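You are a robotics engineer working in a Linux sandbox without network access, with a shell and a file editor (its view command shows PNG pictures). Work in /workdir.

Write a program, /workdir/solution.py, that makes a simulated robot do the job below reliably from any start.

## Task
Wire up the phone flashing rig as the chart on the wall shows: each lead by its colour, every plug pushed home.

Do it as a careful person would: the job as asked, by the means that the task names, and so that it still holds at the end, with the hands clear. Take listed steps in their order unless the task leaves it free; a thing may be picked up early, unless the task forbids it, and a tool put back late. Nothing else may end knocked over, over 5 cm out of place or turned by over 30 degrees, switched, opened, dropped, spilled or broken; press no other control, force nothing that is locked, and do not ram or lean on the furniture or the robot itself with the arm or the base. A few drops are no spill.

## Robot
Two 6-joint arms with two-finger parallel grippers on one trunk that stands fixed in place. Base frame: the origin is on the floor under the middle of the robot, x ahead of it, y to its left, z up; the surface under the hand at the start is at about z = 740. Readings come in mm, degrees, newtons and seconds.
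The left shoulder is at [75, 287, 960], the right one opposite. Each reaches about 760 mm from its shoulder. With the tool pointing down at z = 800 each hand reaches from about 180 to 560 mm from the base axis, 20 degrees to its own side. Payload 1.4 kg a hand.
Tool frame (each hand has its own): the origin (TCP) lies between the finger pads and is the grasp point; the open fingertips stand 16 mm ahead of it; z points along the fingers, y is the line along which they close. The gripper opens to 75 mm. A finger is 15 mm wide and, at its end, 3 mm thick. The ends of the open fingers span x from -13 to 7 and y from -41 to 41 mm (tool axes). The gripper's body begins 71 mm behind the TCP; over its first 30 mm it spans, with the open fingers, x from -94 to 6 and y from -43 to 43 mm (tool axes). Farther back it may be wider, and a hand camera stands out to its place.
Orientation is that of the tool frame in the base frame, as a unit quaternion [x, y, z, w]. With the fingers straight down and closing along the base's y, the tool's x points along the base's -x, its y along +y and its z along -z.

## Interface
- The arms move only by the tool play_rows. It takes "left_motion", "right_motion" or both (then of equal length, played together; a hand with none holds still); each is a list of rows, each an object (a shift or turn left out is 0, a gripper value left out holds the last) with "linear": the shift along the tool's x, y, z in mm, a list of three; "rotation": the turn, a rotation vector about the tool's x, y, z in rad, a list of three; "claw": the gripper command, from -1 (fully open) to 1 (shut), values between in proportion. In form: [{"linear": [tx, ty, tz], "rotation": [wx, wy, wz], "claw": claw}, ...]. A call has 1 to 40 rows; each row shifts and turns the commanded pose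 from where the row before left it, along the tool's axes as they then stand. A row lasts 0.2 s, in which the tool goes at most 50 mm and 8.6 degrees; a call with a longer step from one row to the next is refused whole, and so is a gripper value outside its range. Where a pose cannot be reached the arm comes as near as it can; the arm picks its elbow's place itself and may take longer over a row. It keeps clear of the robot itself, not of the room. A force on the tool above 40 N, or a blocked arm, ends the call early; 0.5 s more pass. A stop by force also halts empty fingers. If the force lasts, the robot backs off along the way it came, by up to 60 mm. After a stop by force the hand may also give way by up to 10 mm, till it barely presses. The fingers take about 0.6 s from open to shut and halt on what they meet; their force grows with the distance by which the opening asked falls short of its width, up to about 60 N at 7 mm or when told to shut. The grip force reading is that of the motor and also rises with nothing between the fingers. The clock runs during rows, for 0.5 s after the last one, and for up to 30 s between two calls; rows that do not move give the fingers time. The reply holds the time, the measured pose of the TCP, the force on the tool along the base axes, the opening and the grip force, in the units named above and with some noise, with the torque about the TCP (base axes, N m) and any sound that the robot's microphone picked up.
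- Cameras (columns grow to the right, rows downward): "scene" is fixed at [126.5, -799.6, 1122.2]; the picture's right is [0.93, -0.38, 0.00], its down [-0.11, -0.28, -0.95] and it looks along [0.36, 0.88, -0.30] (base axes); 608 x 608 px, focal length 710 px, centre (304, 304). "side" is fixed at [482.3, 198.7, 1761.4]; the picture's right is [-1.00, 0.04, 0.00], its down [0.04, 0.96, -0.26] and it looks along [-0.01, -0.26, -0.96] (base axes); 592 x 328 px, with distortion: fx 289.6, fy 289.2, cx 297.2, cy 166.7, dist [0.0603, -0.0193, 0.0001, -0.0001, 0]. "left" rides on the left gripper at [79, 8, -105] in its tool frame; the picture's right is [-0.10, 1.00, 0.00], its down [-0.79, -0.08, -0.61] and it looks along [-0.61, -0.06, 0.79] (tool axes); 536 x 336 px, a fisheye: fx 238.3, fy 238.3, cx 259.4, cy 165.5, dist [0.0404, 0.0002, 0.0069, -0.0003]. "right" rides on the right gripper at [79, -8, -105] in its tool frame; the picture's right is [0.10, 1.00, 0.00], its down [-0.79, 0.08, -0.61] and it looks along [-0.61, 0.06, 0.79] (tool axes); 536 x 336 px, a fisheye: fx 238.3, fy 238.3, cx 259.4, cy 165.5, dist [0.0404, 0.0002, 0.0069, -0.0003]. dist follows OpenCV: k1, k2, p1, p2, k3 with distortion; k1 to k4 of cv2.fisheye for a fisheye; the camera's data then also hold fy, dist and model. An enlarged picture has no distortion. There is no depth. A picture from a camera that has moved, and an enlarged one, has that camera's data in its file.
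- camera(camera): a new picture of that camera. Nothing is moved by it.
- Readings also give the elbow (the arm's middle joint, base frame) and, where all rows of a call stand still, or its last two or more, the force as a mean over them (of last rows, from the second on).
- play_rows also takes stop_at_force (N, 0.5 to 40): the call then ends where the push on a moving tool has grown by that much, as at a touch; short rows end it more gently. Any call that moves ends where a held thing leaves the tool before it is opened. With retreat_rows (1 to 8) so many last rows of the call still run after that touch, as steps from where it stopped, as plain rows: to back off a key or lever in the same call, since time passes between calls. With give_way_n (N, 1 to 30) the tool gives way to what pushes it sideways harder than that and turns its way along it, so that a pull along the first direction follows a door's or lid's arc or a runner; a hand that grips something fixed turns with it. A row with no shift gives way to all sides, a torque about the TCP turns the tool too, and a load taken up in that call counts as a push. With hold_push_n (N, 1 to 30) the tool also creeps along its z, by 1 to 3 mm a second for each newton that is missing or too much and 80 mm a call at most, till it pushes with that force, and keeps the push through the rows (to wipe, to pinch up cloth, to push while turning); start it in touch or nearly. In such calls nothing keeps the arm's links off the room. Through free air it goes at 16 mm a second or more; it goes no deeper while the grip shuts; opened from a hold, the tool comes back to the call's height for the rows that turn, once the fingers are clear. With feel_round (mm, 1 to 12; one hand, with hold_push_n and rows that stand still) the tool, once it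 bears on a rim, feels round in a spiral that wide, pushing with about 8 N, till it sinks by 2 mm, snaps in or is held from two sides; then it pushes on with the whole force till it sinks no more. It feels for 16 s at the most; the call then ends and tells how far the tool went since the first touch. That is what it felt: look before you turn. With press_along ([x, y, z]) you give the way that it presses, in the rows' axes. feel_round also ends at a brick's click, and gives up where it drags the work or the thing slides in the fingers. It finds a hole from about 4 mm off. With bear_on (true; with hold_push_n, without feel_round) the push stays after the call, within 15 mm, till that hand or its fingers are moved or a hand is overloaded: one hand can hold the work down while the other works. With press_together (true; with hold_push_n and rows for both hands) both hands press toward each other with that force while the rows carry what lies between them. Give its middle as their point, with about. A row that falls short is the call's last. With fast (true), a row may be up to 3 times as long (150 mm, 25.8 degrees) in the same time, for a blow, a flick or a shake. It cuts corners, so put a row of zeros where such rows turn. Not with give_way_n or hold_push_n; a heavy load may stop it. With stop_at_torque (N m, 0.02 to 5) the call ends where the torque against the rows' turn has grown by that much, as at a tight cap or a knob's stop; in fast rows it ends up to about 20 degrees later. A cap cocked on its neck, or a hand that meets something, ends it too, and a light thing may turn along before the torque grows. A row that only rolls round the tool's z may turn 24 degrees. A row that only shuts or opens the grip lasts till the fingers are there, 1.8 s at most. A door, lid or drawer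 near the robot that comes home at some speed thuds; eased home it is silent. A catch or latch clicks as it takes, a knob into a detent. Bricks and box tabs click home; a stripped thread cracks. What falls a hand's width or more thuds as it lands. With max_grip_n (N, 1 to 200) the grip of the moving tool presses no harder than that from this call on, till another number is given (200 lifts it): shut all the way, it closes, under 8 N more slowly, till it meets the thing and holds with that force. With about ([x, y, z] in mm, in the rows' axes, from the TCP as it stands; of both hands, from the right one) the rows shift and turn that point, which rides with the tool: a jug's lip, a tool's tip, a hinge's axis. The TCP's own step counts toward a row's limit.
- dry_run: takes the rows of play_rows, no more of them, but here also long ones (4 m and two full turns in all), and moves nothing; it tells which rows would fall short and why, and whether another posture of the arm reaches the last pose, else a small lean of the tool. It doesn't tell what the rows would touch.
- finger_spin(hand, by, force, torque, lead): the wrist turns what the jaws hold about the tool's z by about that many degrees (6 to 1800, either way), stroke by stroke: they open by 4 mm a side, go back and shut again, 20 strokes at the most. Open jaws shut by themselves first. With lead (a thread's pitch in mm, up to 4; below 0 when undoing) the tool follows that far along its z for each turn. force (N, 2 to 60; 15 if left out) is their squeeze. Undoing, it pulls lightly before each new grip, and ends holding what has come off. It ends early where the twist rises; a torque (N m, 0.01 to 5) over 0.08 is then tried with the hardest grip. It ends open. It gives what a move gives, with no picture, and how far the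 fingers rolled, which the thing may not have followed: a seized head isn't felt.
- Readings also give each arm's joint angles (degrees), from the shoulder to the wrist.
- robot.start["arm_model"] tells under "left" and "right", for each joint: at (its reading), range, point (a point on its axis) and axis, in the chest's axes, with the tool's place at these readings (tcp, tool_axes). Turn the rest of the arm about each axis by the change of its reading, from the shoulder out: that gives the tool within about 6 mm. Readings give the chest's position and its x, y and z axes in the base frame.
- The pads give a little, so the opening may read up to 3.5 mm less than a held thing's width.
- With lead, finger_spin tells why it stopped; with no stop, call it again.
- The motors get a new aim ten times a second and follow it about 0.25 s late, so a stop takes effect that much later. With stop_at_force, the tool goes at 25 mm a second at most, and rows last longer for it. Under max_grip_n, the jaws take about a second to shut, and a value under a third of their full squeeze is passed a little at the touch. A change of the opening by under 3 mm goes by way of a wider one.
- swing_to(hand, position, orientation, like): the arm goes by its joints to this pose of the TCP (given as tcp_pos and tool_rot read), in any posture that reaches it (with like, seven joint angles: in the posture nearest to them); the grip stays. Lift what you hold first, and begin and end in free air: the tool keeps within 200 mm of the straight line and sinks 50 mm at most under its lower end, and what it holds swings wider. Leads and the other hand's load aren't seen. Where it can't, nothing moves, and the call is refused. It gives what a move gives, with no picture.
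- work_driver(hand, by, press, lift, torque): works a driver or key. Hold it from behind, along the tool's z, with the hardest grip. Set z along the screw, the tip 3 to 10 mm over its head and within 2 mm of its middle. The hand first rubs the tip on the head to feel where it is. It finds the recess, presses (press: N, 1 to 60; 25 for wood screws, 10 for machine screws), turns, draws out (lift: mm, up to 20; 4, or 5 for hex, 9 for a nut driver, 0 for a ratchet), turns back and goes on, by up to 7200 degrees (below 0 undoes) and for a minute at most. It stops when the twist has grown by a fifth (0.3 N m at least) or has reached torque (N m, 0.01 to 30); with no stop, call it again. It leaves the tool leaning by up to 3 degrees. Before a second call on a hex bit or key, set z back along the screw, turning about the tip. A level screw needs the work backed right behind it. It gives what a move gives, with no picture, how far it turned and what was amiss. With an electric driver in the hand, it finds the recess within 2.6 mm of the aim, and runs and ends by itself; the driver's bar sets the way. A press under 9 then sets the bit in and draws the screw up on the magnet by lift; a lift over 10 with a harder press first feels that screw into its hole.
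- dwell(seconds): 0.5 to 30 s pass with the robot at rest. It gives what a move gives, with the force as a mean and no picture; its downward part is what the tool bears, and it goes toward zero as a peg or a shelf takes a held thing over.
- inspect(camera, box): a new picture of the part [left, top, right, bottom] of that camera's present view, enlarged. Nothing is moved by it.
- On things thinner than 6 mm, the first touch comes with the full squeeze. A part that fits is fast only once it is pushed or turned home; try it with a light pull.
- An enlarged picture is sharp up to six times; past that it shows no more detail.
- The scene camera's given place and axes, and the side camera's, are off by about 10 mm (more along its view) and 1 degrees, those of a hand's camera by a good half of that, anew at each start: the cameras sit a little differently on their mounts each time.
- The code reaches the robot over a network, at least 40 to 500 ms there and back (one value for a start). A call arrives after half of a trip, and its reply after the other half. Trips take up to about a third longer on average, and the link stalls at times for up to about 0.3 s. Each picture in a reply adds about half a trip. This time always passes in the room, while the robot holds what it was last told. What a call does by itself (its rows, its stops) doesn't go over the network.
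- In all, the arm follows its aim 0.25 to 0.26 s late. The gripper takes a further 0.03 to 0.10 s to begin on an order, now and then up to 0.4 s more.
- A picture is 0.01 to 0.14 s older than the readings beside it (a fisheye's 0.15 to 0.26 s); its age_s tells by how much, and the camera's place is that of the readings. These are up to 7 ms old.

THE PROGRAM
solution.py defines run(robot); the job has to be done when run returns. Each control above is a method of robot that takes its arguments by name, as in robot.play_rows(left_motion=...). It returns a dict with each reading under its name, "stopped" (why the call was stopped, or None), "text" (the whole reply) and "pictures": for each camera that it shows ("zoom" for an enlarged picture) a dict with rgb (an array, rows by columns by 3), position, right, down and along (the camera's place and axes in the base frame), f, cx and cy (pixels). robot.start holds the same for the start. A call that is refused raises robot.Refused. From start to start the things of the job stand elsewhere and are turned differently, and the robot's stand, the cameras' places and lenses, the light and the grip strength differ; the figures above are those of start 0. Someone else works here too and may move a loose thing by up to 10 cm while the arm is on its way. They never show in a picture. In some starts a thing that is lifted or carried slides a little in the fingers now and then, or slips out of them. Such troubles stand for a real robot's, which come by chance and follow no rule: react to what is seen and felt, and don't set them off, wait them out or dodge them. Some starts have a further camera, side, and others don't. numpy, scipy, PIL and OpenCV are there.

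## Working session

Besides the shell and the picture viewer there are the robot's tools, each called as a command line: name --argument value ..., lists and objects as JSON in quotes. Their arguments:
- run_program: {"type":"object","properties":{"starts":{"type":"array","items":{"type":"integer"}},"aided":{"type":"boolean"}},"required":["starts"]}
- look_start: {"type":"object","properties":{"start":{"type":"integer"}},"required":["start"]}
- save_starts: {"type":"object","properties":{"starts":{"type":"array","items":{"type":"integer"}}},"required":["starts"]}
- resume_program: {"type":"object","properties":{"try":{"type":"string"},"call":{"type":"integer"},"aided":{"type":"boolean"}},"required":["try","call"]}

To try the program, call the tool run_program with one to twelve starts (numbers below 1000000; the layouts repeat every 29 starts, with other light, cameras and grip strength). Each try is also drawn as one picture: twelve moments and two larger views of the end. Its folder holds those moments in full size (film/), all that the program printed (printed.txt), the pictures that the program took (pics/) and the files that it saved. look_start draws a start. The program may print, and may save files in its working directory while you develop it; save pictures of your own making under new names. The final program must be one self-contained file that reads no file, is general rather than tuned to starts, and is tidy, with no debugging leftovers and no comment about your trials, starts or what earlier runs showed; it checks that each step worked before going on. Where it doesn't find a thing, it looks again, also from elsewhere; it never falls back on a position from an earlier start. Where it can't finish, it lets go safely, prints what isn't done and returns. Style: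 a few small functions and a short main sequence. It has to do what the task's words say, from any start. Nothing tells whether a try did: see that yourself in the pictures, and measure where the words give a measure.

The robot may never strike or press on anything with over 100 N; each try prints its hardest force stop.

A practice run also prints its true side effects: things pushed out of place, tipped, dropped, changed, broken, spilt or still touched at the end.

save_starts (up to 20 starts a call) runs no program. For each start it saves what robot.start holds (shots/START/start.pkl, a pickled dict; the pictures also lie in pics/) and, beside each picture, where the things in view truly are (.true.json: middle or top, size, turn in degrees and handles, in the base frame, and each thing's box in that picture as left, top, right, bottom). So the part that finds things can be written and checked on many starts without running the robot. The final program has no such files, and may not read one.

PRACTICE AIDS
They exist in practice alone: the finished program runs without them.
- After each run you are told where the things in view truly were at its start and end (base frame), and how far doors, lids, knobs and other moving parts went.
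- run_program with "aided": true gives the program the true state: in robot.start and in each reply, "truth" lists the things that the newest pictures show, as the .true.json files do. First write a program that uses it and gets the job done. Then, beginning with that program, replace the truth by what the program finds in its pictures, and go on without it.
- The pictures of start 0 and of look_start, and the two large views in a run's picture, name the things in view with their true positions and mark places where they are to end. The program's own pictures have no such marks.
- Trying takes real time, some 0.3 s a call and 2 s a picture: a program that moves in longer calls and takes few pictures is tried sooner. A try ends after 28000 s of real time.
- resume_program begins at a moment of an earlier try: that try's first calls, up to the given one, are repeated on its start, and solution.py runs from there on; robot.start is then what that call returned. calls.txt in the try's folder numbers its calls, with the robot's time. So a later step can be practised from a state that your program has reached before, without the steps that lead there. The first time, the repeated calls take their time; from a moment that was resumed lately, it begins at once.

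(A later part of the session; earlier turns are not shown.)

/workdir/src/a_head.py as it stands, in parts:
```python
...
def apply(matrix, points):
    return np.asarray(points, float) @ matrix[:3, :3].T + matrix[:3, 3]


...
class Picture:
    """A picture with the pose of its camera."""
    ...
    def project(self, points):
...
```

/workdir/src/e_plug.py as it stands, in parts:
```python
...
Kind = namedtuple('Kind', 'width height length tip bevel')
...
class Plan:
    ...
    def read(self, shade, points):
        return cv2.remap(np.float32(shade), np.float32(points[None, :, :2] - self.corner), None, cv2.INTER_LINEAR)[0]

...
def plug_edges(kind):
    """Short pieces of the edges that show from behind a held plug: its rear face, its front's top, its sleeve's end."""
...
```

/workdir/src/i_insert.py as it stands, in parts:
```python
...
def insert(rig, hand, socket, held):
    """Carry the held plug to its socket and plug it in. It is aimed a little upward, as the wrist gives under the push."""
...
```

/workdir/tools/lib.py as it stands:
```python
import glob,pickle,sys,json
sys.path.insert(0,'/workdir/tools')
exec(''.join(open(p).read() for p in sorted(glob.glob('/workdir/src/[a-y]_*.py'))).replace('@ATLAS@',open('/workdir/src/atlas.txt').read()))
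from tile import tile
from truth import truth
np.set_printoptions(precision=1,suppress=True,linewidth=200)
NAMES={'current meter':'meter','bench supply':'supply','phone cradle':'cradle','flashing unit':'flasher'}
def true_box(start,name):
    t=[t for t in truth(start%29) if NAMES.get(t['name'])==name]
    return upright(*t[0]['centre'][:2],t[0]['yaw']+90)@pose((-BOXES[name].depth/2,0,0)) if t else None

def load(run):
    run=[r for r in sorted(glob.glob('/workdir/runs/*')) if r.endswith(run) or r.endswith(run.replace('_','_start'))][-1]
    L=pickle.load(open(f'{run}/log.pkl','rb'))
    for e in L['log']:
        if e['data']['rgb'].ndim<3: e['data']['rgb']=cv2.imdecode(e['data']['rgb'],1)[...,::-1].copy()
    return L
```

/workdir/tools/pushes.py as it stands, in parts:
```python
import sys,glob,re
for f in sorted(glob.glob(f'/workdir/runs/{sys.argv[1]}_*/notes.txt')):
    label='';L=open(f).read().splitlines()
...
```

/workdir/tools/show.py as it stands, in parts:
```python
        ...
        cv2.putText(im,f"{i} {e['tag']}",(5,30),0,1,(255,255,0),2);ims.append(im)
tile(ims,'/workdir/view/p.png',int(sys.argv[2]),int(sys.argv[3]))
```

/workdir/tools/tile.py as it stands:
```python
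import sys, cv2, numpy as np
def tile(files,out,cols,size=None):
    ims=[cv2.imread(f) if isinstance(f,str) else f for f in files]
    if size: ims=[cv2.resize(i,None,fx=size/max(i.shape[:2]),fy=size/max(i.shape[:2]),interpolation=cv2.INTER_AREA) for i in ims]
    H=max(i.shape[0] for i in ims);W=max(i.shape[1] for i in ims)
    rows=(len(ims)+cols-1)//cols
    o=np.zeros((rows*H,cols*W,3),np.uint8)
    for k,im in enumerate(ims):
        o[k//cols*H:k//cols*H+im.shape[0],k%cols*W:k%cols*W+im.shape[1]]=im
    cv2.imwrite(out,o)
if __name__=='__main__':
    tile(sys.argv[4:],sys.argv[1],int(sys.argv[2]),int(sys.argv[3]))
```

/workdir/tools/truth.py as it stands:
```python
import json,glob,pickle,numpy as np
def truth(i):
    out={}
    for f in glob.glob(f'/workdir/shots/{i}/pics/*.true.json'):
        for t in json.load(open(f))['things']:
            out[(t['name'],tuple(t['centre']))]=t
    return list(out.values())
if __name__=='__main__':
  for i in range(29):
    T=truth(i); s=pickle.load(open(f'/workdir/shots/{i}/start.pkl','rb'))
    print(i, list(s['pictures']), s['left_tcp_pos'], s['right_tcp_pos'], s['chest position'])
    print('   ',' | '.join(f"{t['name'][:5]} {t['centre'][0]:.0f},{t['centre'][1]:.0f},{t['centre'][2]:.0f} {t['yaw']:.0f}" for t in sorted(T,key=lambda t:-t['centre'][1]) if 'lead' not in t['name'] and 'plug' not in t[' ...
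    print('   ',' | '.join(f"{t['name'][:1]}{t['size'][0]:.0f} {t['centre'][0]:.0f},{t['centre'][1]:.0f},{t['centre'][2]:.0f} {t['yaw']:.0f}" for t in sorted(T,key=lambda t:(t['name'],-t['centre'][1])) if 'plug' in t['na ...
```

```bash
cd /workdir && cat > tools/sec.py <<'E'
import sys,glob,re
# sec.py RUN label [nth,nth]
f=[r for r in sorted(glob.glob('/workdir/runs/*')) if r.endswith(sys.argv[1].replace('_','_start'))][-1]
S=[s for s in open(f+'/notes.txt').read().split('=====')[1:] if sys.argv[2] in s.split('\n')[0]]
pick=[int(x) for x in sys.argv[3].split(',')] if len(sys.argv)>3 else range(len(S))
for i in pick: print('##',sys.argv[1],'\n'.join(re.sub(r' +',' ',l).replace(', ',',').replace('[ ','[')[:200] for l in S[i].splitlines() if not l.startswith('bear')))
E
for r in 12 15 20; do python3 tools/sec.py 016_$r DC 0; done; python3 tools/sec.py 016_7 IN 0;  python3 tools/sec.py 016_0 USB 0
```

```text
## 016_12  supply DC t=182.7 real=423 cpu=68
[cp100] [34 examine] examine left [(0.84,11)] [424.5 -145.3 744.8 0.1 -0.5 -67.2]
way ('left',(45,0,0,0)) clutter 51
relay left 4.5 [-38. -0.7 -2.6 0. 0. 4. ] Grasp(tilt=45,skew=-10,lean=0,flipped=0) to [404.5 -65.3 744.8 0. 0. -17.2]
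down [-2.2 1.4 0.5 -0.2 -0.6 0.1] [-2.3,2.8,3.2]
[35 down] gap 1.5 4.5
[37 examine] examine right [(0.88,11)] [394.2 -75.5 744.6 0.3 0. -28.3]
way ('left',(45,0,0,0)) clutter 0
[38 high] [39 low] found [7. -4.2 0.9] guess [393.3 -79.2 749.1] fit [394. -78.3 747.4 -2.4 1.5 -27.2] 0.89
down [0.1 -0.4 0.2 -0. 0.1 -0.1] [-3.3,2.8,2.9]
[40 down] gap 9.3 11
lifted [-74.8 -156.8 107. -0.3 0.2 -24.5] [2.5,-4.2,-1.4] 9.3
above [-58.4 0.1 105.2 0.6 -2.4 -0.9] [0.7,-1.1,-0.1] 9.3
[41 above] panel [0.5 1.7 0.9 -0.1 0.2 0.3] (92,101,108)
panel [-3.2 -0.4 1.3 0. -0.1 0.3] (44,48,108)
[44 held] held [-0. 0.2 3. 0. -3. -0. ] 0.76
panel [-0.4 0.3 -0.7 0.1 0.1 0.1] (45,49,108)
[cp165] near [-12.4 0.7 -1.5 0.2 -2.1 -0.2] [-1.7,1.2,-0.1] 9.3
felt [-10.9,-0.7,7.5] None ['ch: [3.4,-0.1,0.4]']
after [-7.9 -12.5 18.4 0.7 -1.7 -0.7] [1.1,-0.3,-1.1] 9.3
[46 failed] panel [2.2 -0.6 0.9 -0.1 -0.1 -1.6] (41,50,108)
[48 held] held [0. -0.1 -2.3 0. 0. 0. ] 0.81
panel [0. 1.7 -0.6 0. -0. 0.1] (43,47,108)
[cp189] near [-10.6 -0.3 -0.4 -0.1 -2.4 0. ] [-1.0,0.1,0.4] 9.3
felt [0.5,-0.8,0.0] snap it sank and bears again,or is held from ['ch: [6.3,-0.4,0.8]']
after [4.5 0.7 -0.3 1. 0.1 -0.5] [-2.0,-0.3,1.2] 9.3
## 016_15  supply DC t=310.8 real=563 cpu=80
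[cp173] [58 examine] examine right [(0.93,11)] [460.3 -73.2 745.2 0.1 -0.2 -93. ]
way ('left',(45,10,12,0)) clutter 0
[59 high] [60 low] found [3.9 0.7 0.3] guess [460.4 -73.2 748.3] fit [461.6 -72.4 748.7 0.1 -0.1 -93.3] 0.86
down [-1.2 0.8 0.7 -0.1 -0.3 0.1] [-2.7,2.1,3.4]
[61 down] gap 9.6 11
lifted [-66.6 -137. 107.7 8.8 -10.1 -84.2] [1.8,-0.1,0.0] 9.6
above [-59.2 0.3 101.5 -0. -2.1 -0.4] [-0.2,1.0,-0.7] 9.6
[62 above] panel [-0.5 -1. 0.2 -0.1 0.2 0.1] (87,101,108)
panel [0.7 1.4 2.5 -0. -0.2 0.4] (50,59,108)
[65 held] held [-0. 0.5 1. -0. -2. 0. ] 0.76
panel [-0.6 0.5 0. 0.1 0.1 0.2] (48,52,108)
[cp206] near [-11.7 0.2 -0.1 -0. -2.5 0.1] [-1.2,0.4,1.0] 9.6
felt [-15.1,7.1,5.5] None ['uch: [5.1,4.0,1.5]']
after [-11.8 -31.9 20.1 -0.9 -1.9 -0.3] [1.2,-1.2,-1.5] 9.5
[67 failed] panel [2.1 1.8 -0. -0. 0. -1.1] (48,57,108)
[69 held] held [-0. -0.2 -0.9 -0. -1. 0. ] 0.78
panel [-0.7 0. 0. 0.1 -0. 0.1] (48,52,108)
[cp230] near [-10.9 -0.6 1. -0.2 -2.7 0.1] [-2.2,-0.5,0.4] 9.5
felt [0.6,-1.4,-0.2] snap it sank and bears again,or is held from ['ch: [7.0,-0.2,0.5]']
after [3. 0.8 0.1 2.5 -0.8 -0.3] [-1.0,0.1,-1.4] 9.5
## 016_20  supply DC t=275.3 real=539 cpu=71
[cp162] [43 examine] examine right [(0.91,11)] [450.7 -151.8 745. 0.3 -0.5 -91.2]
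way ('left',(45,10,0,0)) clutter 17
[44 high] [45 low] found [6. 0.1 0.5] guess [450.1 -151.8 749.2] fit [451.3 -151.1 748.3 -0.3 -0.2 -90.8] 0.54
down [0.7 0.3 0.7 0.1 0.1 -0.1] [-2.7,2.2,1.8]
[46 down] gap 9.3 11
lifted [-77.6 -181.7 110. 0.1 0.3 -87.4] [1.1,-1.7,-0.8] 9.3
above [-55.9 1.6 103.1 0.3 -2.1 -0.4] [0.4,0.2,-0.9] 9.3
[47 above] panel [-0.2 -1.8 0.8 -0.1 0. -0.1] (92,103,108)
panel [-0.5 2.1 1.4 0.1 -0. 0.6] (45,51,108)
[50 held] held [-0. 0.2 1.7 -0. -1.5 -0. ] 0.8
panel [-0.2 0.4 -0.2 -0. -0.1 0.2] (47,52,108)
[cp206] near [-11.3 0.9 -0.2 0.1 -2.6 0. ] [-0.6,-0.4,-0.3] 9.3
felt [-10.7,-2.2,3.2] None ['ch: [2.4,0.8,-0.3]']
after [-14.9 -10.2 15.8 0.3 -2. 0.1] [1.3,-1.3,-0.4] 9.6
[52 failed] panel [-0.7 -2.1 0.3 -0. -0. -0.3] (47,53,108)
[54 held] held [-0. -0.2 -0.1 -0. -1.5 -0. ] 0.8
panel [0.8 2.1 -0.3 0. 0. 0.2] (48,53,108)
[cp230] near [-10.8 0.7 -0.3 0.1 -2.5 0.2] [0.7,0.0,-0.5] 9.6
felt [-0.4,0.4,0.3] snap it sank and bears again,or is held from ['uch: [7.1,1.2,2.1]']
after [1.5 -0.3 -0.3 1.9 1.2 -2.3] [-1.1,0.4,-1.0] 9.6
## 016_7  meter IN t=130.4 real=301 cpu=66
[cp50] [24 examine] examine left [(0.88,11)] [511.1 224.1 745.1 0.1 0.3 85.7]
way ('left',(45,-20,0,0)) clutter 0
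[25 high] [26 low] found [3.8 1.8 0.4] guess [508. 224.3 748. ] fit [509.1 225.8 745.3 1.7 -0.1 86.3] 0.83
down [0.3 -0.1 0.3 -0.2 -0.1 0. ] [-3.2,0.8,3.1]
[27 down] gap 9.5 11
lifted [-122.3 19.3 106.8 0.1 -0.1 69.1] [4.6,-3.8,-0.5] 9.5
above [-56.9 -3. 105.1 -0.1 -2.1 -0. ] [0.4,0.5,-1.0] 9.5
[28 above] panel [-0.5 1.1 -2.3 0.3 -0. 0.1] (83,84,92)
panel [-1.2 -1.9 2.7 0. -0.1 0. ] (47,48,92)
[31 held] held [-0. 0.8 3.3 -0. -3. 0. ] 0.69
panel [-0.3 0.5 0. -0.1 0.1 0.1] (46,46,92)
[cp84] near [-11.6 -0.2 -1.5 0.1 -2.3 0. ] [-1.8,0.9,1.3] 9.5
felt [-14.6,1.3,3.6] None ['uch: [4.7,0.2,0.2]']
after [-11.9 -5.8 27.7 0.3 -1.5 -0.1] [1.2,0.0,-0.7] 9.5
[33 failed] panel [1. 0.5 -0.2 -0. -0.1 0. ] (46,46,92)
[35 held] held [-0. -0.2 -1.7 0. -0.5 0. ] 0.7
panel [-0.2 0. 0.2 -0. -0.1 -0.2] (46,46,92)
[cp112] near [-11.2 0.4 -0.3 -0.3 -2.6 -0.1] [-1.6,0.2,0.6] 9.5
felt [1.6,-1.0,-0.3] snap it sank and bears again,or is held from ['uch: [6.9,0.1,1.1]']
after [-2.4 1.1 0.3 0.1 0.1 -0.2] [-1.7,-0.4,0.9] 9.5
## 016_0  supply USB t=332.4 real=663 cpu=76
[cp194] [56 examine] examine left [(0.95,17)] [418.7 172.1 746.1 -0.3 0. 76. ]
way ('right',(45,0,0,0)) clutter 0
[57 high] [58 low] found [16.2 -2. -1.1] guess [423.1 181.5 748.6] fit [421.3 173.6 751.2 1. -1. 76.2] 0.85
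down [-1.1 -0.5 1.9 0.2 -0.5 -0.1] [-1.2,-1.3,1.2]
[59 down] gap 15.7 17
lifted [-87.6 120.3 104.4 0.1 -0. 74.3] [2.2,1.6,0.0] 15.7
above [-56.2 -1.9 105.7 0.5 -2.3 0.6] [-0.4,-0.8,0.5] 15.7
[60 above] panel [3. -0.6 0.3 0.5 -0.2 -0.9] (87,96,108)
panel [-0.3 -1.4 2.1 0.1 -0.2 -0.1] (45,50,108)
[63 held] held [-0. -0.2 1.2 -0. -1. 0. ] 0.74
panel [-1. 0.6 0.3 -0. -0.2 0. ] (49,51,108)
[cp232] near [-12.6 -0.2 -1.2 -0.3 -2.5 -0.1] [-1.0,-1.8,0.7] 15.7
felt [-14.4,-5.7,2.0] None ['ch: [3.3,-2.9,0.5]']
after [-7. 19.8 21.2 -0.3 -2. -0. ] [-0.7,-0.8,0.1] 15.7
[65 failed] panel [0. 1.1 0.5 0.1 -0. 0.6] (48,51,108)
[67 held] held [-0.1 1.1 1.8 0. -5.5 0. ] 0.78
panel [1.2 -2.3 -0.4 -0.1 0. -0.3] (46,51,108)
[cp257] near [-9.8 0.7 1.1 0.1 -2.6 -0. ] [0.1,-0.5,0.4] 15.7
felt [1.5,1.1,0.4] snap it sank and bears again,or is held fro ['ch: [7.1,-0.8,2.0]']
after [4.1 1.3 2. -1.9 0.8 2. ] [-0.1,-0.9,-0.3] 15.7
```

```bash
cd /workdir && cat > tools/held.py <<'E'
import sys; sys.path.insert(0,'/workdir/tools')
from lib import *
ims=[]
for spec in sys.argv[1:]:
    run,idx=spec.split(':'); L=load(run)
    for i in map(int,idx.split(',')):
        e=L['log'][i]; pic=Picture(e['data'],e['pose']); im=np.clip(255*(pic.rgb/255.)**.7,0,255).astype(np.uint8)[...,::-1].copy()
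        kind,held,change=e['more']; kind=Kind(*kind)
        for P,c in((e['true']@held@change,(255,255,0)),):
            for pc in pic.project(apply(P,plug_edges(kind))): cv2.polylines(im,[np.int32(pc)],False,c,1)
        h,w=im.shape[:2]; im=im[::-1,::-1][h//6:-h//6,w//6:-w//6].copy()
        cv2.putText(im,f'{run} {i}',(5,22),0,.7,(255,255,0),2); ims.append(im)
tile(ims,'/workdir/view/p.png',4,380)
E
python3 tools/held.py 016_12:44,48 016_15:65,69 016_20:50,54 016_7:31,35 016_0:63,67 016_1:30,62
```

```text
(no output)
```

View /workdir/view/p.png

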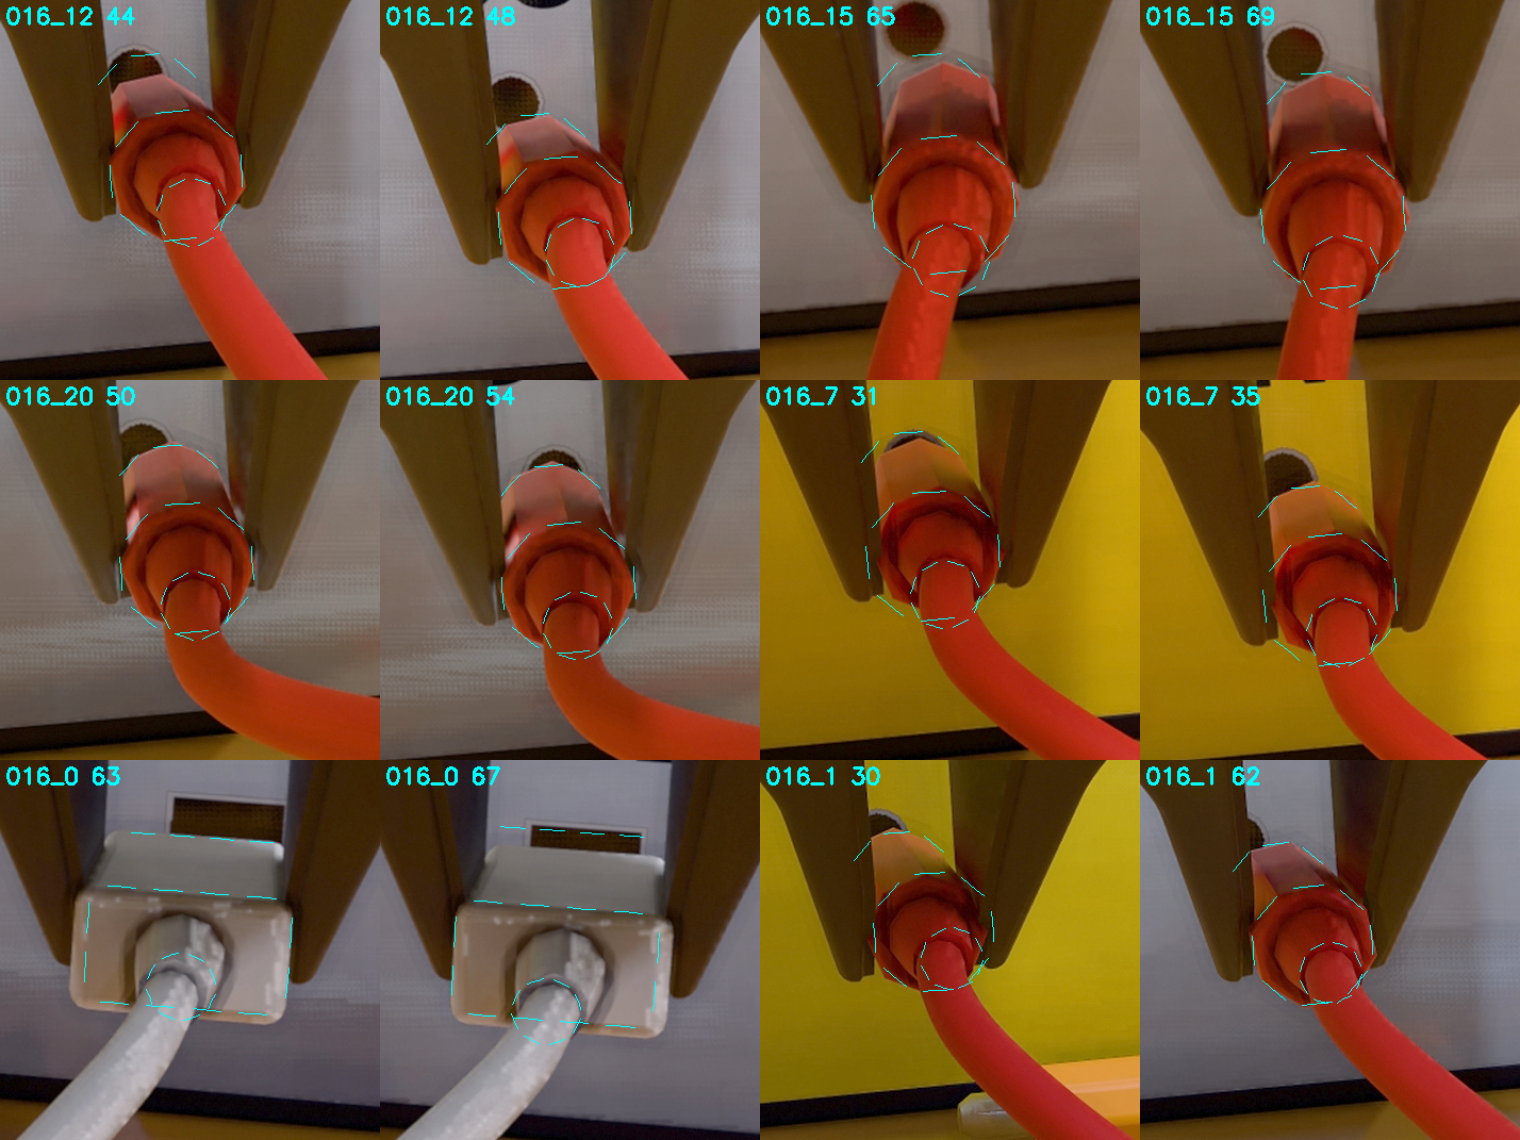

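```bash
cd /workdir && python3 tools/sec.py 016_0 BATTERY 0,1; python3 tools/sec.py 016_6 USB 0,1,2;  grep -H "^seat\|] seat" runs/016_*/notes.txt | sed 's/runs.016_start//; s/notes.txt://; s/  */ /g' | cut -c1-100
```

```text
## 016_0  cradle BATTERY t=518.8 real=1079 cpu=84
[cp317] [80 examine] examine right [(0.39,11)] [214.1 -514.9 745.4 -0.2 -0. -179.5]
way None clutter 0
no relay 2 0
TROUBLE its plug lies out of reach
## 016_0  cradle BATTERY t=554.5 real=1130 cpu=104
[cp327] [82 examine] examine right [(0.41,11)] [208.8 -515.2 745.7 -0.3 0. -179.6]
way None clutter 0
no relay 1 0
TROUBLE its plug lies out of reach
## 016_6  supply USB t=370.8 real=724 cpu=76
[cp216] [58 examine] examine left [(0.82,17)] [484.3 87. 745.5 0.1 0.3 70.7]
way ('right',(45,0,-12,0)) clutter 7
[59 high] [60 low] found [11.8 0.5 -0.5] guess [485.8 92.7 748.2] fit [482.8 89.6 748.7 4.3 3.3 69.4] 0.58
down [-2.7 -1.5 1.8 0.4 -0.7 -0.1] [-1.0,-1.1,2.5]
[61 down] gap 18.3 17
TROUBLE the fingers did not shut on it as they should
## 016_6  supply USB t=425.9 real=796 cpu=78
[cp254] [63 examine] examine left [(0.96,17)] [483. 86.6 745.4 -1.1 1.3 70.6]
way ('right',(45,0,-12,0)) clutter 0
[64 high] [65 low] found [14.1 1.6 -0.4] guess [484.2 94.7 748.3] fit [484. 91.1 749.1 1.4 2.4 69.3] 0.45
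down [0.2 -0.1 1.3 0.1 -0.2 -0. ] [-1.8,-2.3,0.9]
[66 down] gap 18.3 17
TROUBLE the fingers did not shut on it as they should
## 016_6  supply USB t=466.3 real=847 cpu=79
[cp281] [68 examine] examine left [(0.94,17)] [481.3 88.2 745.5 -1.1 1.3 71.6]
way ('right',(45,0,-12,0)) clutter 0
no relay 11 12
[69 high] [70 low] found [12.2 0.7 -0.5] guess [482.6 94.3 748.5] fit [482. 91.1 749.2 1.9 1.9 70.4] 0.47
down [2. -0.8 0.6 0. 0. 0.2] [-7.3,-6.1,4.8]
[71 down] gap 18.2 17
TROUBLE the fingers did not shut on it as they should
0/[105 seat] seat flasher DATA [-1.1 0.2 0.2 0. -0.8 -0.3] 0.91
0/[107 seat] seat flasher POWER [-1.6 0. 0.5 0.1 -1.9 -0.8] 0.9
0/[109 seat] seat supply USB [-0.8 0.4 0.1 0. -0.2 0.3] 0.85
0/[111 seat] seat supply DC [-0.3 0. -0. -0.3 -0.2 0.7] 0.87
0/[113 seat] seat meter OUT [-0.4 -0.1 0. -0.1 -0.1 -0.5] 0.87
0/[115 seat] seat meter IN [-0.3 -0. -0.3 -0.4 0.3 -0.3] 0.6
0/[132 seat] seat flasher DATA [-1.1 0.2 0.2 0. -0.9 -0.5] 0.91
0/[134 seat] seat flasher POWER [-1.5 0.1 0.5 0.1 -2. -0.8] 0.9
0/[136 seat] seat supply USB [-0.9 0.4 0.1 -0. -0.3 -0. ] 0.85
0/[138 seat] seat supply DC [-0.3 0.1 -0. -0.3 -0.2 0.8] 0.89
0/[140 seat] seat meter OUT [-0.4 0.2 -0. -0. -0.1 -0.6] 0.87
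0/[142 seat] seat meter IN [-0.2 -0.1 -0.2 -0.4 0.3 -0.3] 0.6
12/[114 seat] seat flasher DATA [-2.9 0.1 0.5 0.3 -2. -0.4] 0.91
12/[116 seat] seat flasher POWER [-2.2 0.1 0.5 0.3 -1.8 -1.3] 0.9
12/[118 seat] seat cradle PHONE [-1.6 0.3 -0.2 0.2 0.1 -1.7] 0.9
12/[120 seat] seat cradle BATTERY [-0.1 0.2 0.2 0.1 -0.8 -0.7] 0.9
12/[122 seat] seat supply USB [-4.2 -0.2 0.6 -0.3 -1.6 6.1] 0.91
12/[124 seat] seat supply DC [ 0.4 -0. -0.1 -0.4 -0. 0.2] 0.89
12/[126 seat] seat meter OUT [-0.5 0.2 -0. -0.3 -0.2 0. ] 0.86
12/[128 seat] seat meter IN [-0.5 -0.2 -0.2 -0.4 0. -1.4] 0.64
15/[153 seat] seat flasher DATA [-0.4 0.3 -0.1 -0.1 0.5 -0.1] 0.91
15/[155 seat] seat flasher POWER [-0.8 0.2 0.4 -0. -1.3 -0.3] 0.89
15/[157 seat] seat cradle PHONE [-1.1 0.2 0. -0.2 -0.4 2.6] 0.9
15/[159 seat] seat cradle BATTERY [-0.2 0.1 0.3 -0.1 -1. -0.8] 0.9
15/[161 seat] seat supply USB [-2.1 0.2 0.3 -0.3 -0.5 2.7] 0.82
15/[163 seat] seat supply DC [-0.2 0. -0.1 -0.2 0.1 1.4] 0.89
26/[127 seat] seat flasher DATA [-0.5 0.3 -0.1 -0.2 0.6 -0.6] 0.91
26/[129 seat] seat flasher POWER [-1.4 0.4 0.1 -0.3 -1.1 -5.4] 0.82
26/[131 seat] seat cradle PHONE [-2.9 0.2 0.3 0.4 -1.2 -1.3] 0.89
26/[133 seat] seat cradle BATTERY [-1.4 0.1 0.5 -0.1 -1.6 -0.4] 0.85
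26/[135 seat] seat supply USB [-1.3 -0. 0.3 0. -0.7 -0.5] 0.73
26/[137 seat] seat meter OUT [-1.1 0. 0.2 0. -0.6 0.4] 0.87
26/[139 seat] seat meter IN [-1.2 0.1 -0.2 -0.4 0.2 1.3] 0.63
6/[120 seat] seat flasher DATA [-0.9 -0.1 0.2 0.1 -0.6 -0. ] 0.92
6/[122 seat] seat flasher POWER [-1.1 -0.1 0.4 0.1 -1.5 -0.9] 0.89
6/[124 seat] seat cradle PHONE [-1.1 0.2 0.1 -0.2 -0.7 1. ] 0.9
6/[126 seat] seat cradle BATTERY [-1.5 -0. 0.5 0. -1.8 1.4] 0.83
6/[128 seat] seat supply DC [ 0.4 0.1 -0.2 0. 0.6 -2.3] 0.88
6/[130 seat] seat meter IN [ 0.3 0.1 -0.3 -0.1 0.7 -0.3] 0.75
7/[134 seat] seat flasher DATA [-1.4 0.1 0.1 0.5 -0.7 -1.2] 0.88
7/[136 seat] seat flasher POWER [-1. 0.2 0.3 0.2 -1.2 0.2] 0.9
7/[138 seat] seat cradle PHONE [-0.1 0.2 -0.5 0. 1.7 0. ] 0.9
```

```bash
cd /workdir && for r in 0 1 6 7 26 15; do echo "## $r"; grep "=====\|TROUBLE\|STOP\|HEARD\|relay" runs/016_start$r/notes.txt | sed 's/real=.*//; s/===== //; s/^\[[^]]*\] *//; s/Grasp.*//; s/  */ /g' | cut -c1-90 | tr '\n' '|' | cut -c1-2300; echo; done
```

```text
## 0
meter IN t=131.0 |supply DC t=189.8 |flasher POWER t=271.5 |supply USB t=332.4 |meter OUT t=453.7 |cradle BATTERY t=518.8 |no relay 2 0|TROUBLE its plug lies out of reach|cradle BATTERY t=554.5 |no relay 1 0|TROUBLE its plug lies out of reach|cradle BATTERY t=568.1 |no relay 2 0|TROUBLE its plug lies out of reach|flasher DATA t=581.7 |cradle PHONE t=642.8 |relay right 4.5 [-66.8 0.7 -1.3 0. 0. 8. ] |TROUBLE the fingers did not shut on it as they should|cradle PHONE t=684.3 |relay right 4.5 [-106.2 -6.9 -2.1 0. 0. 4. ] |TROUBLE the fingers did not shut on it as they should|cradle PHONE t=720.9 |relay right 4.5 [-106.2 -5.5 -2.4 0. 0. 0. ] |TROUBLE the fingers did not shut on it as they should|check t=758.7 |cradle BATTERY t=797.2 |no relay 1 0|TROUBLE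 its plug lies out of reach|cradle BATTERY t=815.7 |no relay 1 0|TROUBLE its plug lies out of reach|cradle BATTERY t=838.1 |no relay 1 0|TROUBLE its plug lies out of reach|cradle PHONE t=852.0 |relay right 4.5 [-106.5 -2.8 -2.5 0. 0. 0. ] |TROUBLE the fingers did not shut on it as they should|cradle PHONE t=889.1 |relay right 4.5 [-106.6 -3.5 -2.5 0. 0. 0. ] |TROUBLE the fingers did not shut on it as they should|cradle PHONE t=925.8 |relay right 4.5 [-106.7 0. -2.4 0. 0. -4. ] |TROUBLE the fingers did not shut on it as they should|check t=960.3 |cradle BATTERY t=999.6 |no relay 2 0|TROUBLE its plug lies out of reach|cradle BATTERY t=1017.9 |no relay 1 0|TROUBLE its plug lies out of reach|cradle BATTERY t=1031.2 |no relay 1 0|TROUBLE its plug lies out of reach|cradle PHONE t=1051.3 |relay right 4.5 [-86.7 -1.4 -1.9 0. 0. 8. ] |

## 1
meter IN t=122.4 |HEARD 111 pop|TROUBLE the left hand is held back|meter IN t=201.3 |TROUBLE the socket cannot be seen|meter IN t=253.4 |relay left 4.5 [-67. -5.5 -3.2 0. 0. 24. ] |TROUBLE the left hand is held back|supply DC t=297.8 |flasher POWER t=354.9 |supply USB t=416.4 |meter OUT t=492.8 |relay right 4.5 [-67.7 -2.8 -2.8 0. 0. -4. ] |TROUBLE the socket cannot be seen|meter OUT t=590.1 |TROUBLE the socket cannot be seen|meter OUT t=641.5 |relay right 4.5 [-87.8 2.1 -2.2 0. 0. -4. ] |TROUBLE the socket cannot be seen|cradle BATTERY t=733.6 |flasher DATA t=881.1 |relay left 4.5 [-36.9 -1.4 -2.8 0. 0. 8. ] |cradle PHONE t=1028.7 |relay right 4.5 [-76.7 -0.7 -1. 0. 0. 8. ] |TROUBLE the fingers did not shut on it as they should|cradle PHONE t=1064.9 |relay right 4.5 [-96.5 -2.8 -2.5 0. 0. 4. ] |

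## 6
meter IN t=132.0 |supply DC t=190.6 |relay left 4.5 [-38. -0.7 -2.8 0. 0. 4. ] |flasher POWER t=304.9 |supply USB t=370.8 |TROUBLE the fingers did not shut on it as they should|supply USB t=425.9 |TROUBLE the fingers did not shut on it as they should|supply USB t=466.3 |no relay 11 12|TROUBLE the fingers did not shut on it as they should|meter OUT t=502.8 |relay right 4.5 [-38. 0.7 -2.7 0. 0. -4. ] |TROUBLE the fingers did not shut on it as they should|meter OUT t=541.6 |relay right 4.5 [-48. 0. -2.9 0. 0. 0. ] |TROUBLE the fingers did not shut on it as they should|meter OUT t=580.8 |relay right 4.5 [-67.9 1.4 -3. 0. 0. -8. ] |TROUBLE the fingers did not shut on it as they should|cradle BATTERY t=620.5 |no relay 3 12|flasher DATA t=690.6 |relay right 4.5 [-47. -0.7 -2.1 0. 0. 0. ] |cradle PHONE t=784.2 |relay right 4.5 [-37. 0.7 -2. 0. 0. -4. ] |check t=893.7 |supply USB t=932.9 |no relay 9 12|STOP 619 stopped in row 1 (right hand): the force on the tool passed its limit at 40 N (th|TROUBLE the right hand was stopped: stopped in row 1 (right hand): the force on the tool p|supply USB t=975.0 |relay right 17 [ 0. 0. 0. 0. 0. -0.] |STOP 643 stopped in row 2 (right hand): the force on the tool passed its limit at 40 N (th|TROUBLE the right hand was stopped: stopped in row 2 (right hand): the force on the tool p|supply USB t=1015.1 |relay right 4.5 [-47. 0.7 -3.9 0. 0. -4. ] |TROUBLE the fingers did not shut on it as they should|meter OUT t=1051.6 |relay right 4.5 [-107.2 7.6 -2.9 0. 0. -8. ] |

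## 7
meter IN t=130.4 |supply DC t=239.3 |no relay 8 12|flasher POWER t=316.4 |supply USB t=382.8 |HEARD 277 snap|meter OUT t=466.8 |cradle BATTERY t=531.9 |flasher DATA t=604.3 |relay right 4.5 [-37. 0. -2.6 0. 0. 0. ] |cradle PHONE t=710.8 |TROUBLE the socket cannot be seen|cradle PHONE t=785.5 |TROUBLE the fingers did not shut on it as they should|cradle PHONE t=826.0 |relay right 4.5 [-66.8 2.8 -1.7 0. 0. 4. ] |check t=930.2 |meter IN t=1049.3 |TROUBLE the plug no longer shows where it lay|meter IN t=1069.9 |TROUBLE the plug no longer shows where it lay|meter IN t=1090.3 |relay right 4.5 [-67.5 -4.1 -3.2 0. 0. 16. ] |TROUBLE the plug no longer shows where it lay|

## 26
meter IN t=131.6 |supply DC t=195.5 |TROUBLE the plug would not go home|supply DC t=403.5 |relay left 4.5 [-48. -0. -2.6 0. 0. 0. ] |TROUBLE the fingers did not shut on it as they should|supply DC t=446.4 |relay left 4.5 [-67.9 -1.4 -2.8 0. 0. 8. ] |TROUBLE the fingers did not shut on it as they should|flasher POWER t=488.2 |relay left 4.5 [-66.8 -2.8 -0.7 0. 0. -4. ] |supply USB t=615.9 |no relay 7 12|meter OUT t=685.0 |cradle BATTERY t=750.6 |flasher DATA t=828.7 |cradle PHONE t=900.2 |relay right 4.5 [-37. 0.7 -2. 0. 0. -4. ] |TROUBLE the fingers did not shut on it as they should|cradle PHONE t=946.7 |check t=1021.0 |supply DC t=1070.6 |no relay 13 0|HEARD 707 pop, pop, pop|

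## 15
meter IN t=133.8 |HEARD 106 pop|STOP 108 stopped in row 5 (left hand): the force on the tool passed its limit at 40 N (the|TROUBLE the left hand was stopped: stopped in row 5 (left hand): the force on the tool pas|meter IN t=218.7 |TROUBLE its plug was not found|meter IN t=266.8 |TROUBLE its plug was not found|supply DC t=310.8 |flasher POWER t=419.3 |supply USB t=494.2 |HEARD 322 thud|meter OUT t=574.9 |TROUBLE the socket cannot be seen|meter OUT t=651.1 |TROUBLE the socket cannot be seen|meter OUT t=721.2 |relay right 4.5 [-67.9 0.7 -3.5 0. 0. -8. ] |TROUBLE the fingers did not shut on it as they should|cradle BATTERY t=760.6 |relay left 4.5 [-38. 0. -2.9 0. 0. 0. ] |STOP 491 stopped in row 2 (left hand): the force on the tool passed its limit at 40 N (the|TROUBLE the left hand was stopped: stopped in row 2 (left hand): the force on the tool pas|cradle BATTERY t=800.4 |flasher DATA t=860.0 |cradle PHONE t=926.9 |relay right 4.5 [-36.9 1.4 -1.3 0. 0. -8. ] |check t=1033.4 |meter IN t=1073.8 |relay right 4.5 [-86.6 -9.6 -2.4 0. 0. 20. ] |HEARD 735 thud|
```

```bash
cd /workdir && for r in 0 1 6 7 12 15 26; do echo -n "$r: "; grep "gap .* 4.5" runs/016_start$r/notes.txt | sed 's/ down. gap /:/; s/ 4.5//; s/\[//' | tr '\n' ' '; echo; done; cat > tools/pick.py <<'E'
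import sys; sys.path.insert(0,'/workdir/tools')
from lib import *
ims=[]
for spec in sys.argv[3:]:
    run,idx=spec.split(':'); L=load(run)
    for i in map(int,idx.split(',')):
        e=L['log'][i]; im=np.clip(255*(e['data']['rgb']/255.)**.7,0,255).astype(np.uint8)[::-1,::-1,::-1].copy()
        cv2.putText(im,f"{run[4:]}/{i} {e['tag']}",(5,30),0,1,(255,255,0),2); ims.append(im)
tile(ims,'/workdir/view/p.png',int(sys.argv[1]),int(sys.argv[2]))
E
python3 tools/pick.py 5 310 016_0:79,80,94,95,96 016_6:58,59,60,61,66 016_6:73,74,76,77,80
```

```text
0: 97:0.3 100:0.0 103:0.0 124:0.0 127:0.2 130:0.0 151:1.5 
1: 49:1.5 88:1.8 113:2.4 146:1.4 163:0.2 166:1.5 
6: 35:1.8 74:0.1 77:0.8 80:0.0 93:1.0 108:1.1 141:0.5 144:1.2 
7: 93:1.9 122:3.3 162:1.9 
12: 35:1.5 62:1.3 
15: 115:0.0 118:1.0 141:1.3 166:1.9 
26: 55:0.9 58:0.9 61:1.3 115:0.0 
```

View /workdir/view/p.png

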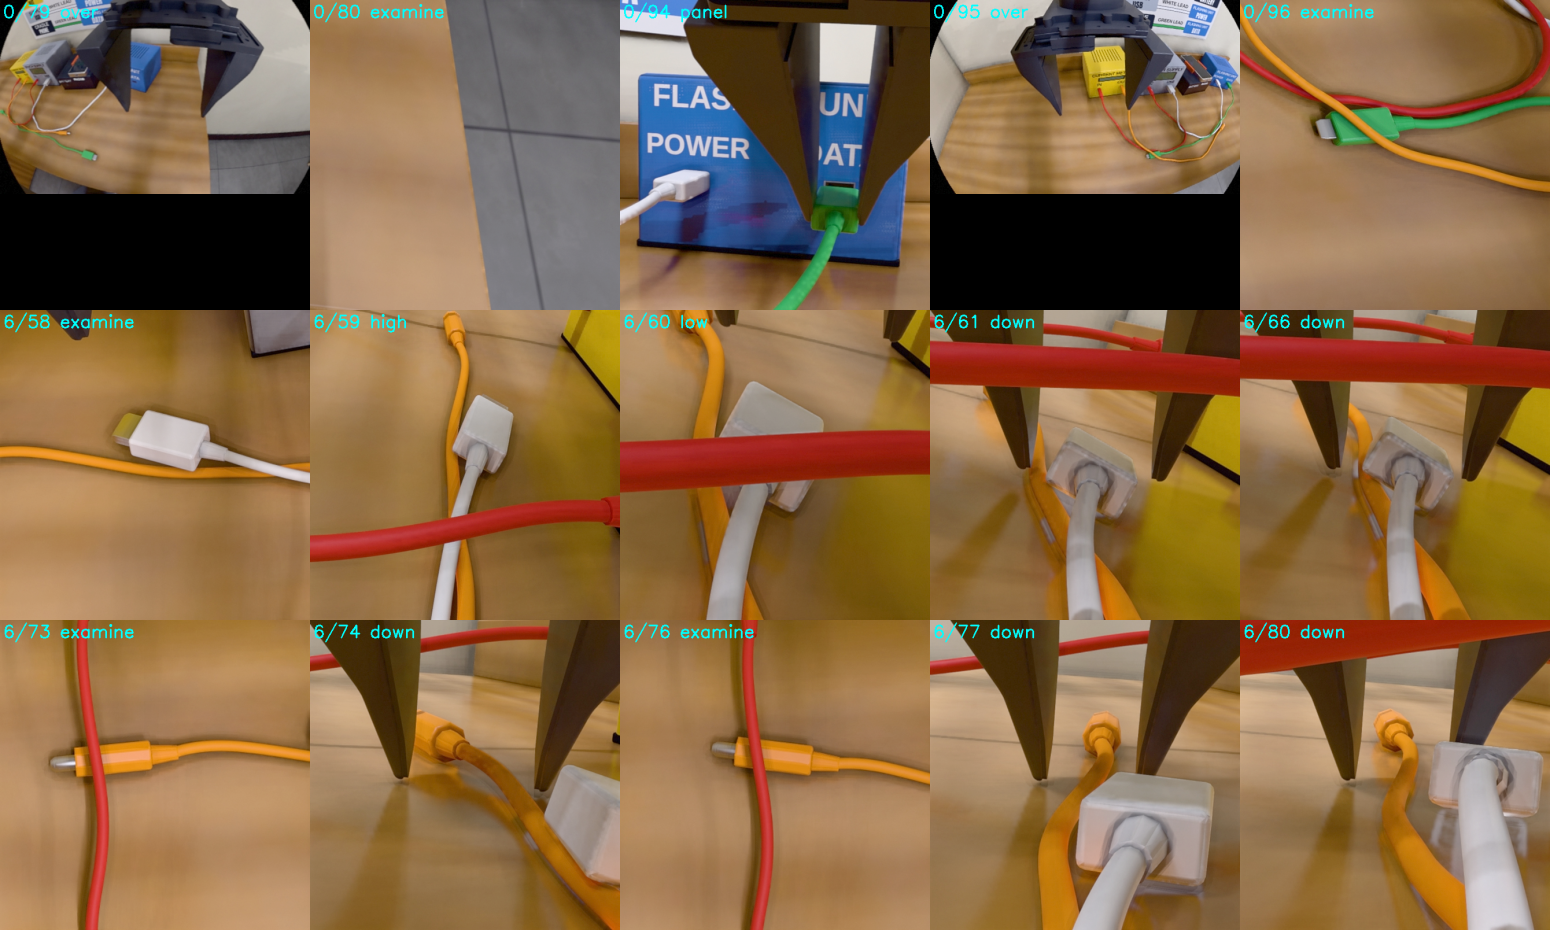

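```bash
cd /workdir && python3 tools/sec.py 016_7 BATTERY 0; python3 tools/sec.py 016_7 PHONE 0,2 | grep -v "^down\|^near"; python3 tools/sec.py 016_6 USB 3,4;  python3 tools/sec.py 016_15 BATTERY 0; python3 tools/sec.py 016_26 DC 0 | head -14
```

```text
## 016_7  cradle BATTERY t=531.9 real=1145 cpu=86
[cp338] [79 examine] examine right [(0.98,11)] [491.1 -197.6 745.3 0.4 0.8 -64.7]
way ('left',(45,0,0,0)) clutter 0
[80 high] [81 low] found [16.6 5.1 0.2] guess [500.3 -204.9 748.7] fit [499.2 -202.1 749.5 -0.4 -1.1 -65.5] 0.72
down [-1.3 1.3 0.4 0.1 -0.5 0.2] [-8.3,7.3,3.5]
[82 down] gap 9.7 11
lifted [-89.2 -46.3 119.3 -0.1 0.5 -62.3] [2.8,-1.4,-0.5] 9.7
above [-59.4 -0.1 118.6 0.1 -2.2 -0.1] [-2.3,1.9,-0.3] 9.7
[83 above] panel [1. -1.4 2.7 -0.7 0.7 0.2] (68,73,74)
panel [1.8 0.8 4.2 0.2 -2.2 0.7] (43,43,74)
[86 held] held [-0. -0.2 1.2 0. -1. 0. ] 0.78
panel [-0.4 0.2 -0.1 0.1 0.3 -0.5] (43,43,74)
[cp375] near [-10.9 -0.6 0.5 -0.1 -2.5 -0.3] [-1.6,1.8,-0.9] 9.7
felt [2.2,-2.9,0.9] snap it sank and bears again,or is held from ['uch: [6.9,0.2,1.2]']
after [-7. 11. -36.2 8.4 5.7 -2.9] [1.0,-0.8,1.1] 9.7
## 016_7  cradle PHONE t=710.8 real=1519 cpu=99
[cp466] [105 examine] examine left [(0.82,14)] [427.3 89.2 743. -2.2 -1.2 59.7]
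way ('right',(45,0,0,0)) clutter 12
[106 high] [107 low] found [5.3 2.2 1.5] guess [425.8 90. 747.8] fit [426. 91.6 745.1 1.8 1.7 60.1] 0.62
[108 down] gap 12.2 14
lifted [-124.6 223. 81.2 1.8 -0.7 63.5] [3.5,3.5,-1.6] 12.2
above [-52.7 18.9 74.5 4.2 -2.4 2.9] [4.5,16.6,-7.3] 12.2
[109 above] panel [-1.4 -7. -5.6 -0.3 1.7 -1. ] (52,58,74)
panel None 0
[112 held] held [-0.1 0.1 -0.3 -0. -4. 0. ] 0.82
panel None 0
trouble in insert the socket cannot be seen 12.1 [-0.4,0.6,0.4]
[114 trouble] TROUBLE the socket cannot be seen
## 016_7  cradle PHONE t=826.0 real=1856 cpu=104
[cp552] [121 examine] examine left [(0.8,14)] [405.6 61.5 744. -0.7 -0. 70.2]
way ('right',(45,0,0,0)) clutter 0
relay right 4.5 [-66.8 2.8 -1.7 0. 0. 4. ] Grasp(tilt=45,skew=0,lean=0,flipped=0) to [385.6 41.5 744. 0. 0. 70.2]
[122 down] gap 3.3 4.5
[124 examine] examine left [(0.82,14)] [365.7 60.8 743.6 -1.5 -1.5 87.1]
way ('right',(45,0,0,0)) clutter 0
[125 high] [126 low] found [4.4 -0.2 0.9] guess [366.2 60.8 747.1] fit [364.5 63.4 745.5 0.6 2.6 87.7] 0.63
[127 down] gap 12.1 14
lifted [-184.8 185.8 71.7 0.4 -0.4 91.9] [-2.5,-0.7,-1.7] 12.1
above [-51.3 1.3 81.9 0.7 -3. 0.8] [-2.1,-0.8,-0.8] 12.1
[128 above] panel [-1.6 6.4 -1.4 0.4 -0. 0.3] (55,62,74)
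panel [-3.7 -0.2 2.5 0. 1.5 -0.7] (15,15,74)
[131 held] held [-0. 0.1 0.6 -0. 1. 0. ] 0.88
panel [1.8 0.1 -0.7 -0.1 -0.8 0.1] (16,16,74)
[cp612] near [-8.8 -0.3 0.2 -0. -2.5 -0.1] [-2.0,-0.5,1.4] 12.1
felt [-0.2,0.5,-1.3] snap it sank and bears again,or is held fro ['ch: [5.1,-0.5,2.2]']
after [-3.2 0.5 0.8 -1. 1.9 1.4] [1.0,1.1,0.3] 12.1
## 016_6  supply USB t=932.9 real=1603 cpu=110
[cp597] [132 examine] examine left [(0.89,17)] [480.2 90.6 745.2 -0.7 0.8 63.9]
way ('right',(45,0,0,0)) clutter 8
no relay 9 12
[133 high] [134 low] found [8.6 3.7 -0.2] guess [478.3 94.4 748.3] fit [479.2 91.4 748.3 -0.9 2.5 63.5] 0.81
down [-0.7 -0.1 2.3 0.2 -0.4 -0.2] [-0.6,-0.4,0.9]
[135 down] gap 16.2 17
STOP 619 stopped in row 1 (right hand): the force on the tool passed its limit at 40 N (the readings are from after the stop); the commanded pose is now the measured one
TROUBLE the right hand was stopped: stopped in row 1 (right hand): the force on the tool passed its limit at 40 N (the readings are from after the stop); the commanded pose is now the measured one
## 016_6  supply USB t=975.0 real=1671 cpu=112
[cp624] [137 examine] examine left [(0.79,17)] [488.1 110.3 745.2 -0.6 0.3 65. ]
way ('right',(45,0,0,0)) clutter 11
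relay right 17 [0. 0. 0. 0. 0. -0.] Grasp(tilt=45,skew=-10,lean=0,flipped=0) to [448.1 90.3 745.2 0. 0. 40. ]
down [-1.2 -0.5 -0.7 -0.4 -0.3 0.1] [-3.3,-3.9,4.6]
[138 down] gap 15.9 17
STOP 643 stopped in row 2 (right hand): the force on the tool passed its limit at 40 N (the readings are from after the stop); the commanded pose is now the measured one
TROUBLE the right hand was stopped: stopped in row 2 (right hand): the force on the tool passed its limit at 40 N (the readings are from after the stop); the commanded pose is now the measured one
## 016_15  cradle BATTERY t=760.6 real=1387 cpu=104
[cp472] [117 examine] examine right [(0.79,11)] [367. -195.1 745.1 0.2 -0.6 -72.6]
way ('left',(45,0,0,0)) clutter 47
relay left 4.5 [-38. 0. -2.9 0. 0. 0. ] Grasp(tilt=45,skew=0,lean=0,flipped=0) to [387. -175.1 745.1 0. 0. -72.6]
down [-2.6 0.3 -1.7 0.2 -0.4 0.1] [-2.8,4.6,6.3]
[118 down] gap 1.0 4.5
STOP 491 stopped in row 2 (left hand): the force on the tool passed its limit at 40 N (the readings are from after the stop); the commanded pose is now the measured one
TROUBLE the left hand was stopped: stopped in row 2 (left hand): the force on the tool passed its limit at 40 N (the readings are from after the stop); the commanded pose is now the measured one
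## 016_26  supply DC t=195.5 real=404 cpu=68
[cp97] [34 examine] examine left [(0.88,11)] [486.1 -44.4 744.8 0.1 -0.2 -69.2]
way ('left',(45,0,0,0)) clutter 0
[35 high] [36 low] found [5.2 1.6 0.7] guess [487.6 -43.8 748.5] fit [487.7 -41.9 747.8 -1.2 -0. -69.5] 0.72
down [0.6 -0.6 0. 0.2 -0.1 -0.1] [-3.2,1.8,2.8]
[37 down] gap 9.4 11
lifted [-49.4 -218.6 107.5 -0.1 0.2 -63.5] [1.6,-1.1,0.0] 9.4
above [-53.8 -1.7 107.3 0.2 -2.3 -0.5] [1.6,-1.4,-0.4] 9.4
[38 above] panel [0.1 1.6 0.4 -0.1 0. 0.3] (91,99,108)
panel [-1.4 -1.7 0.8 0.1 -0.2 0.3] (52,62,108)
[41 held] held [-0. 0.1 1.6 0. -1. -0. ] 0.81
panel [-0.3 -1.1 -0. -0.1 -0.1 -0.3] (53,59,108)
[cp139] near [-11.3 -0.6 0.2 -0.2 -2.7 -0. ] [-1.2,0.3,0.4] 9.4
felt [-9.3,1.8,1.4] None ['ch: [3.7,0.8,-1.7]']
```

View /workdir/runs/016_start7/film.png

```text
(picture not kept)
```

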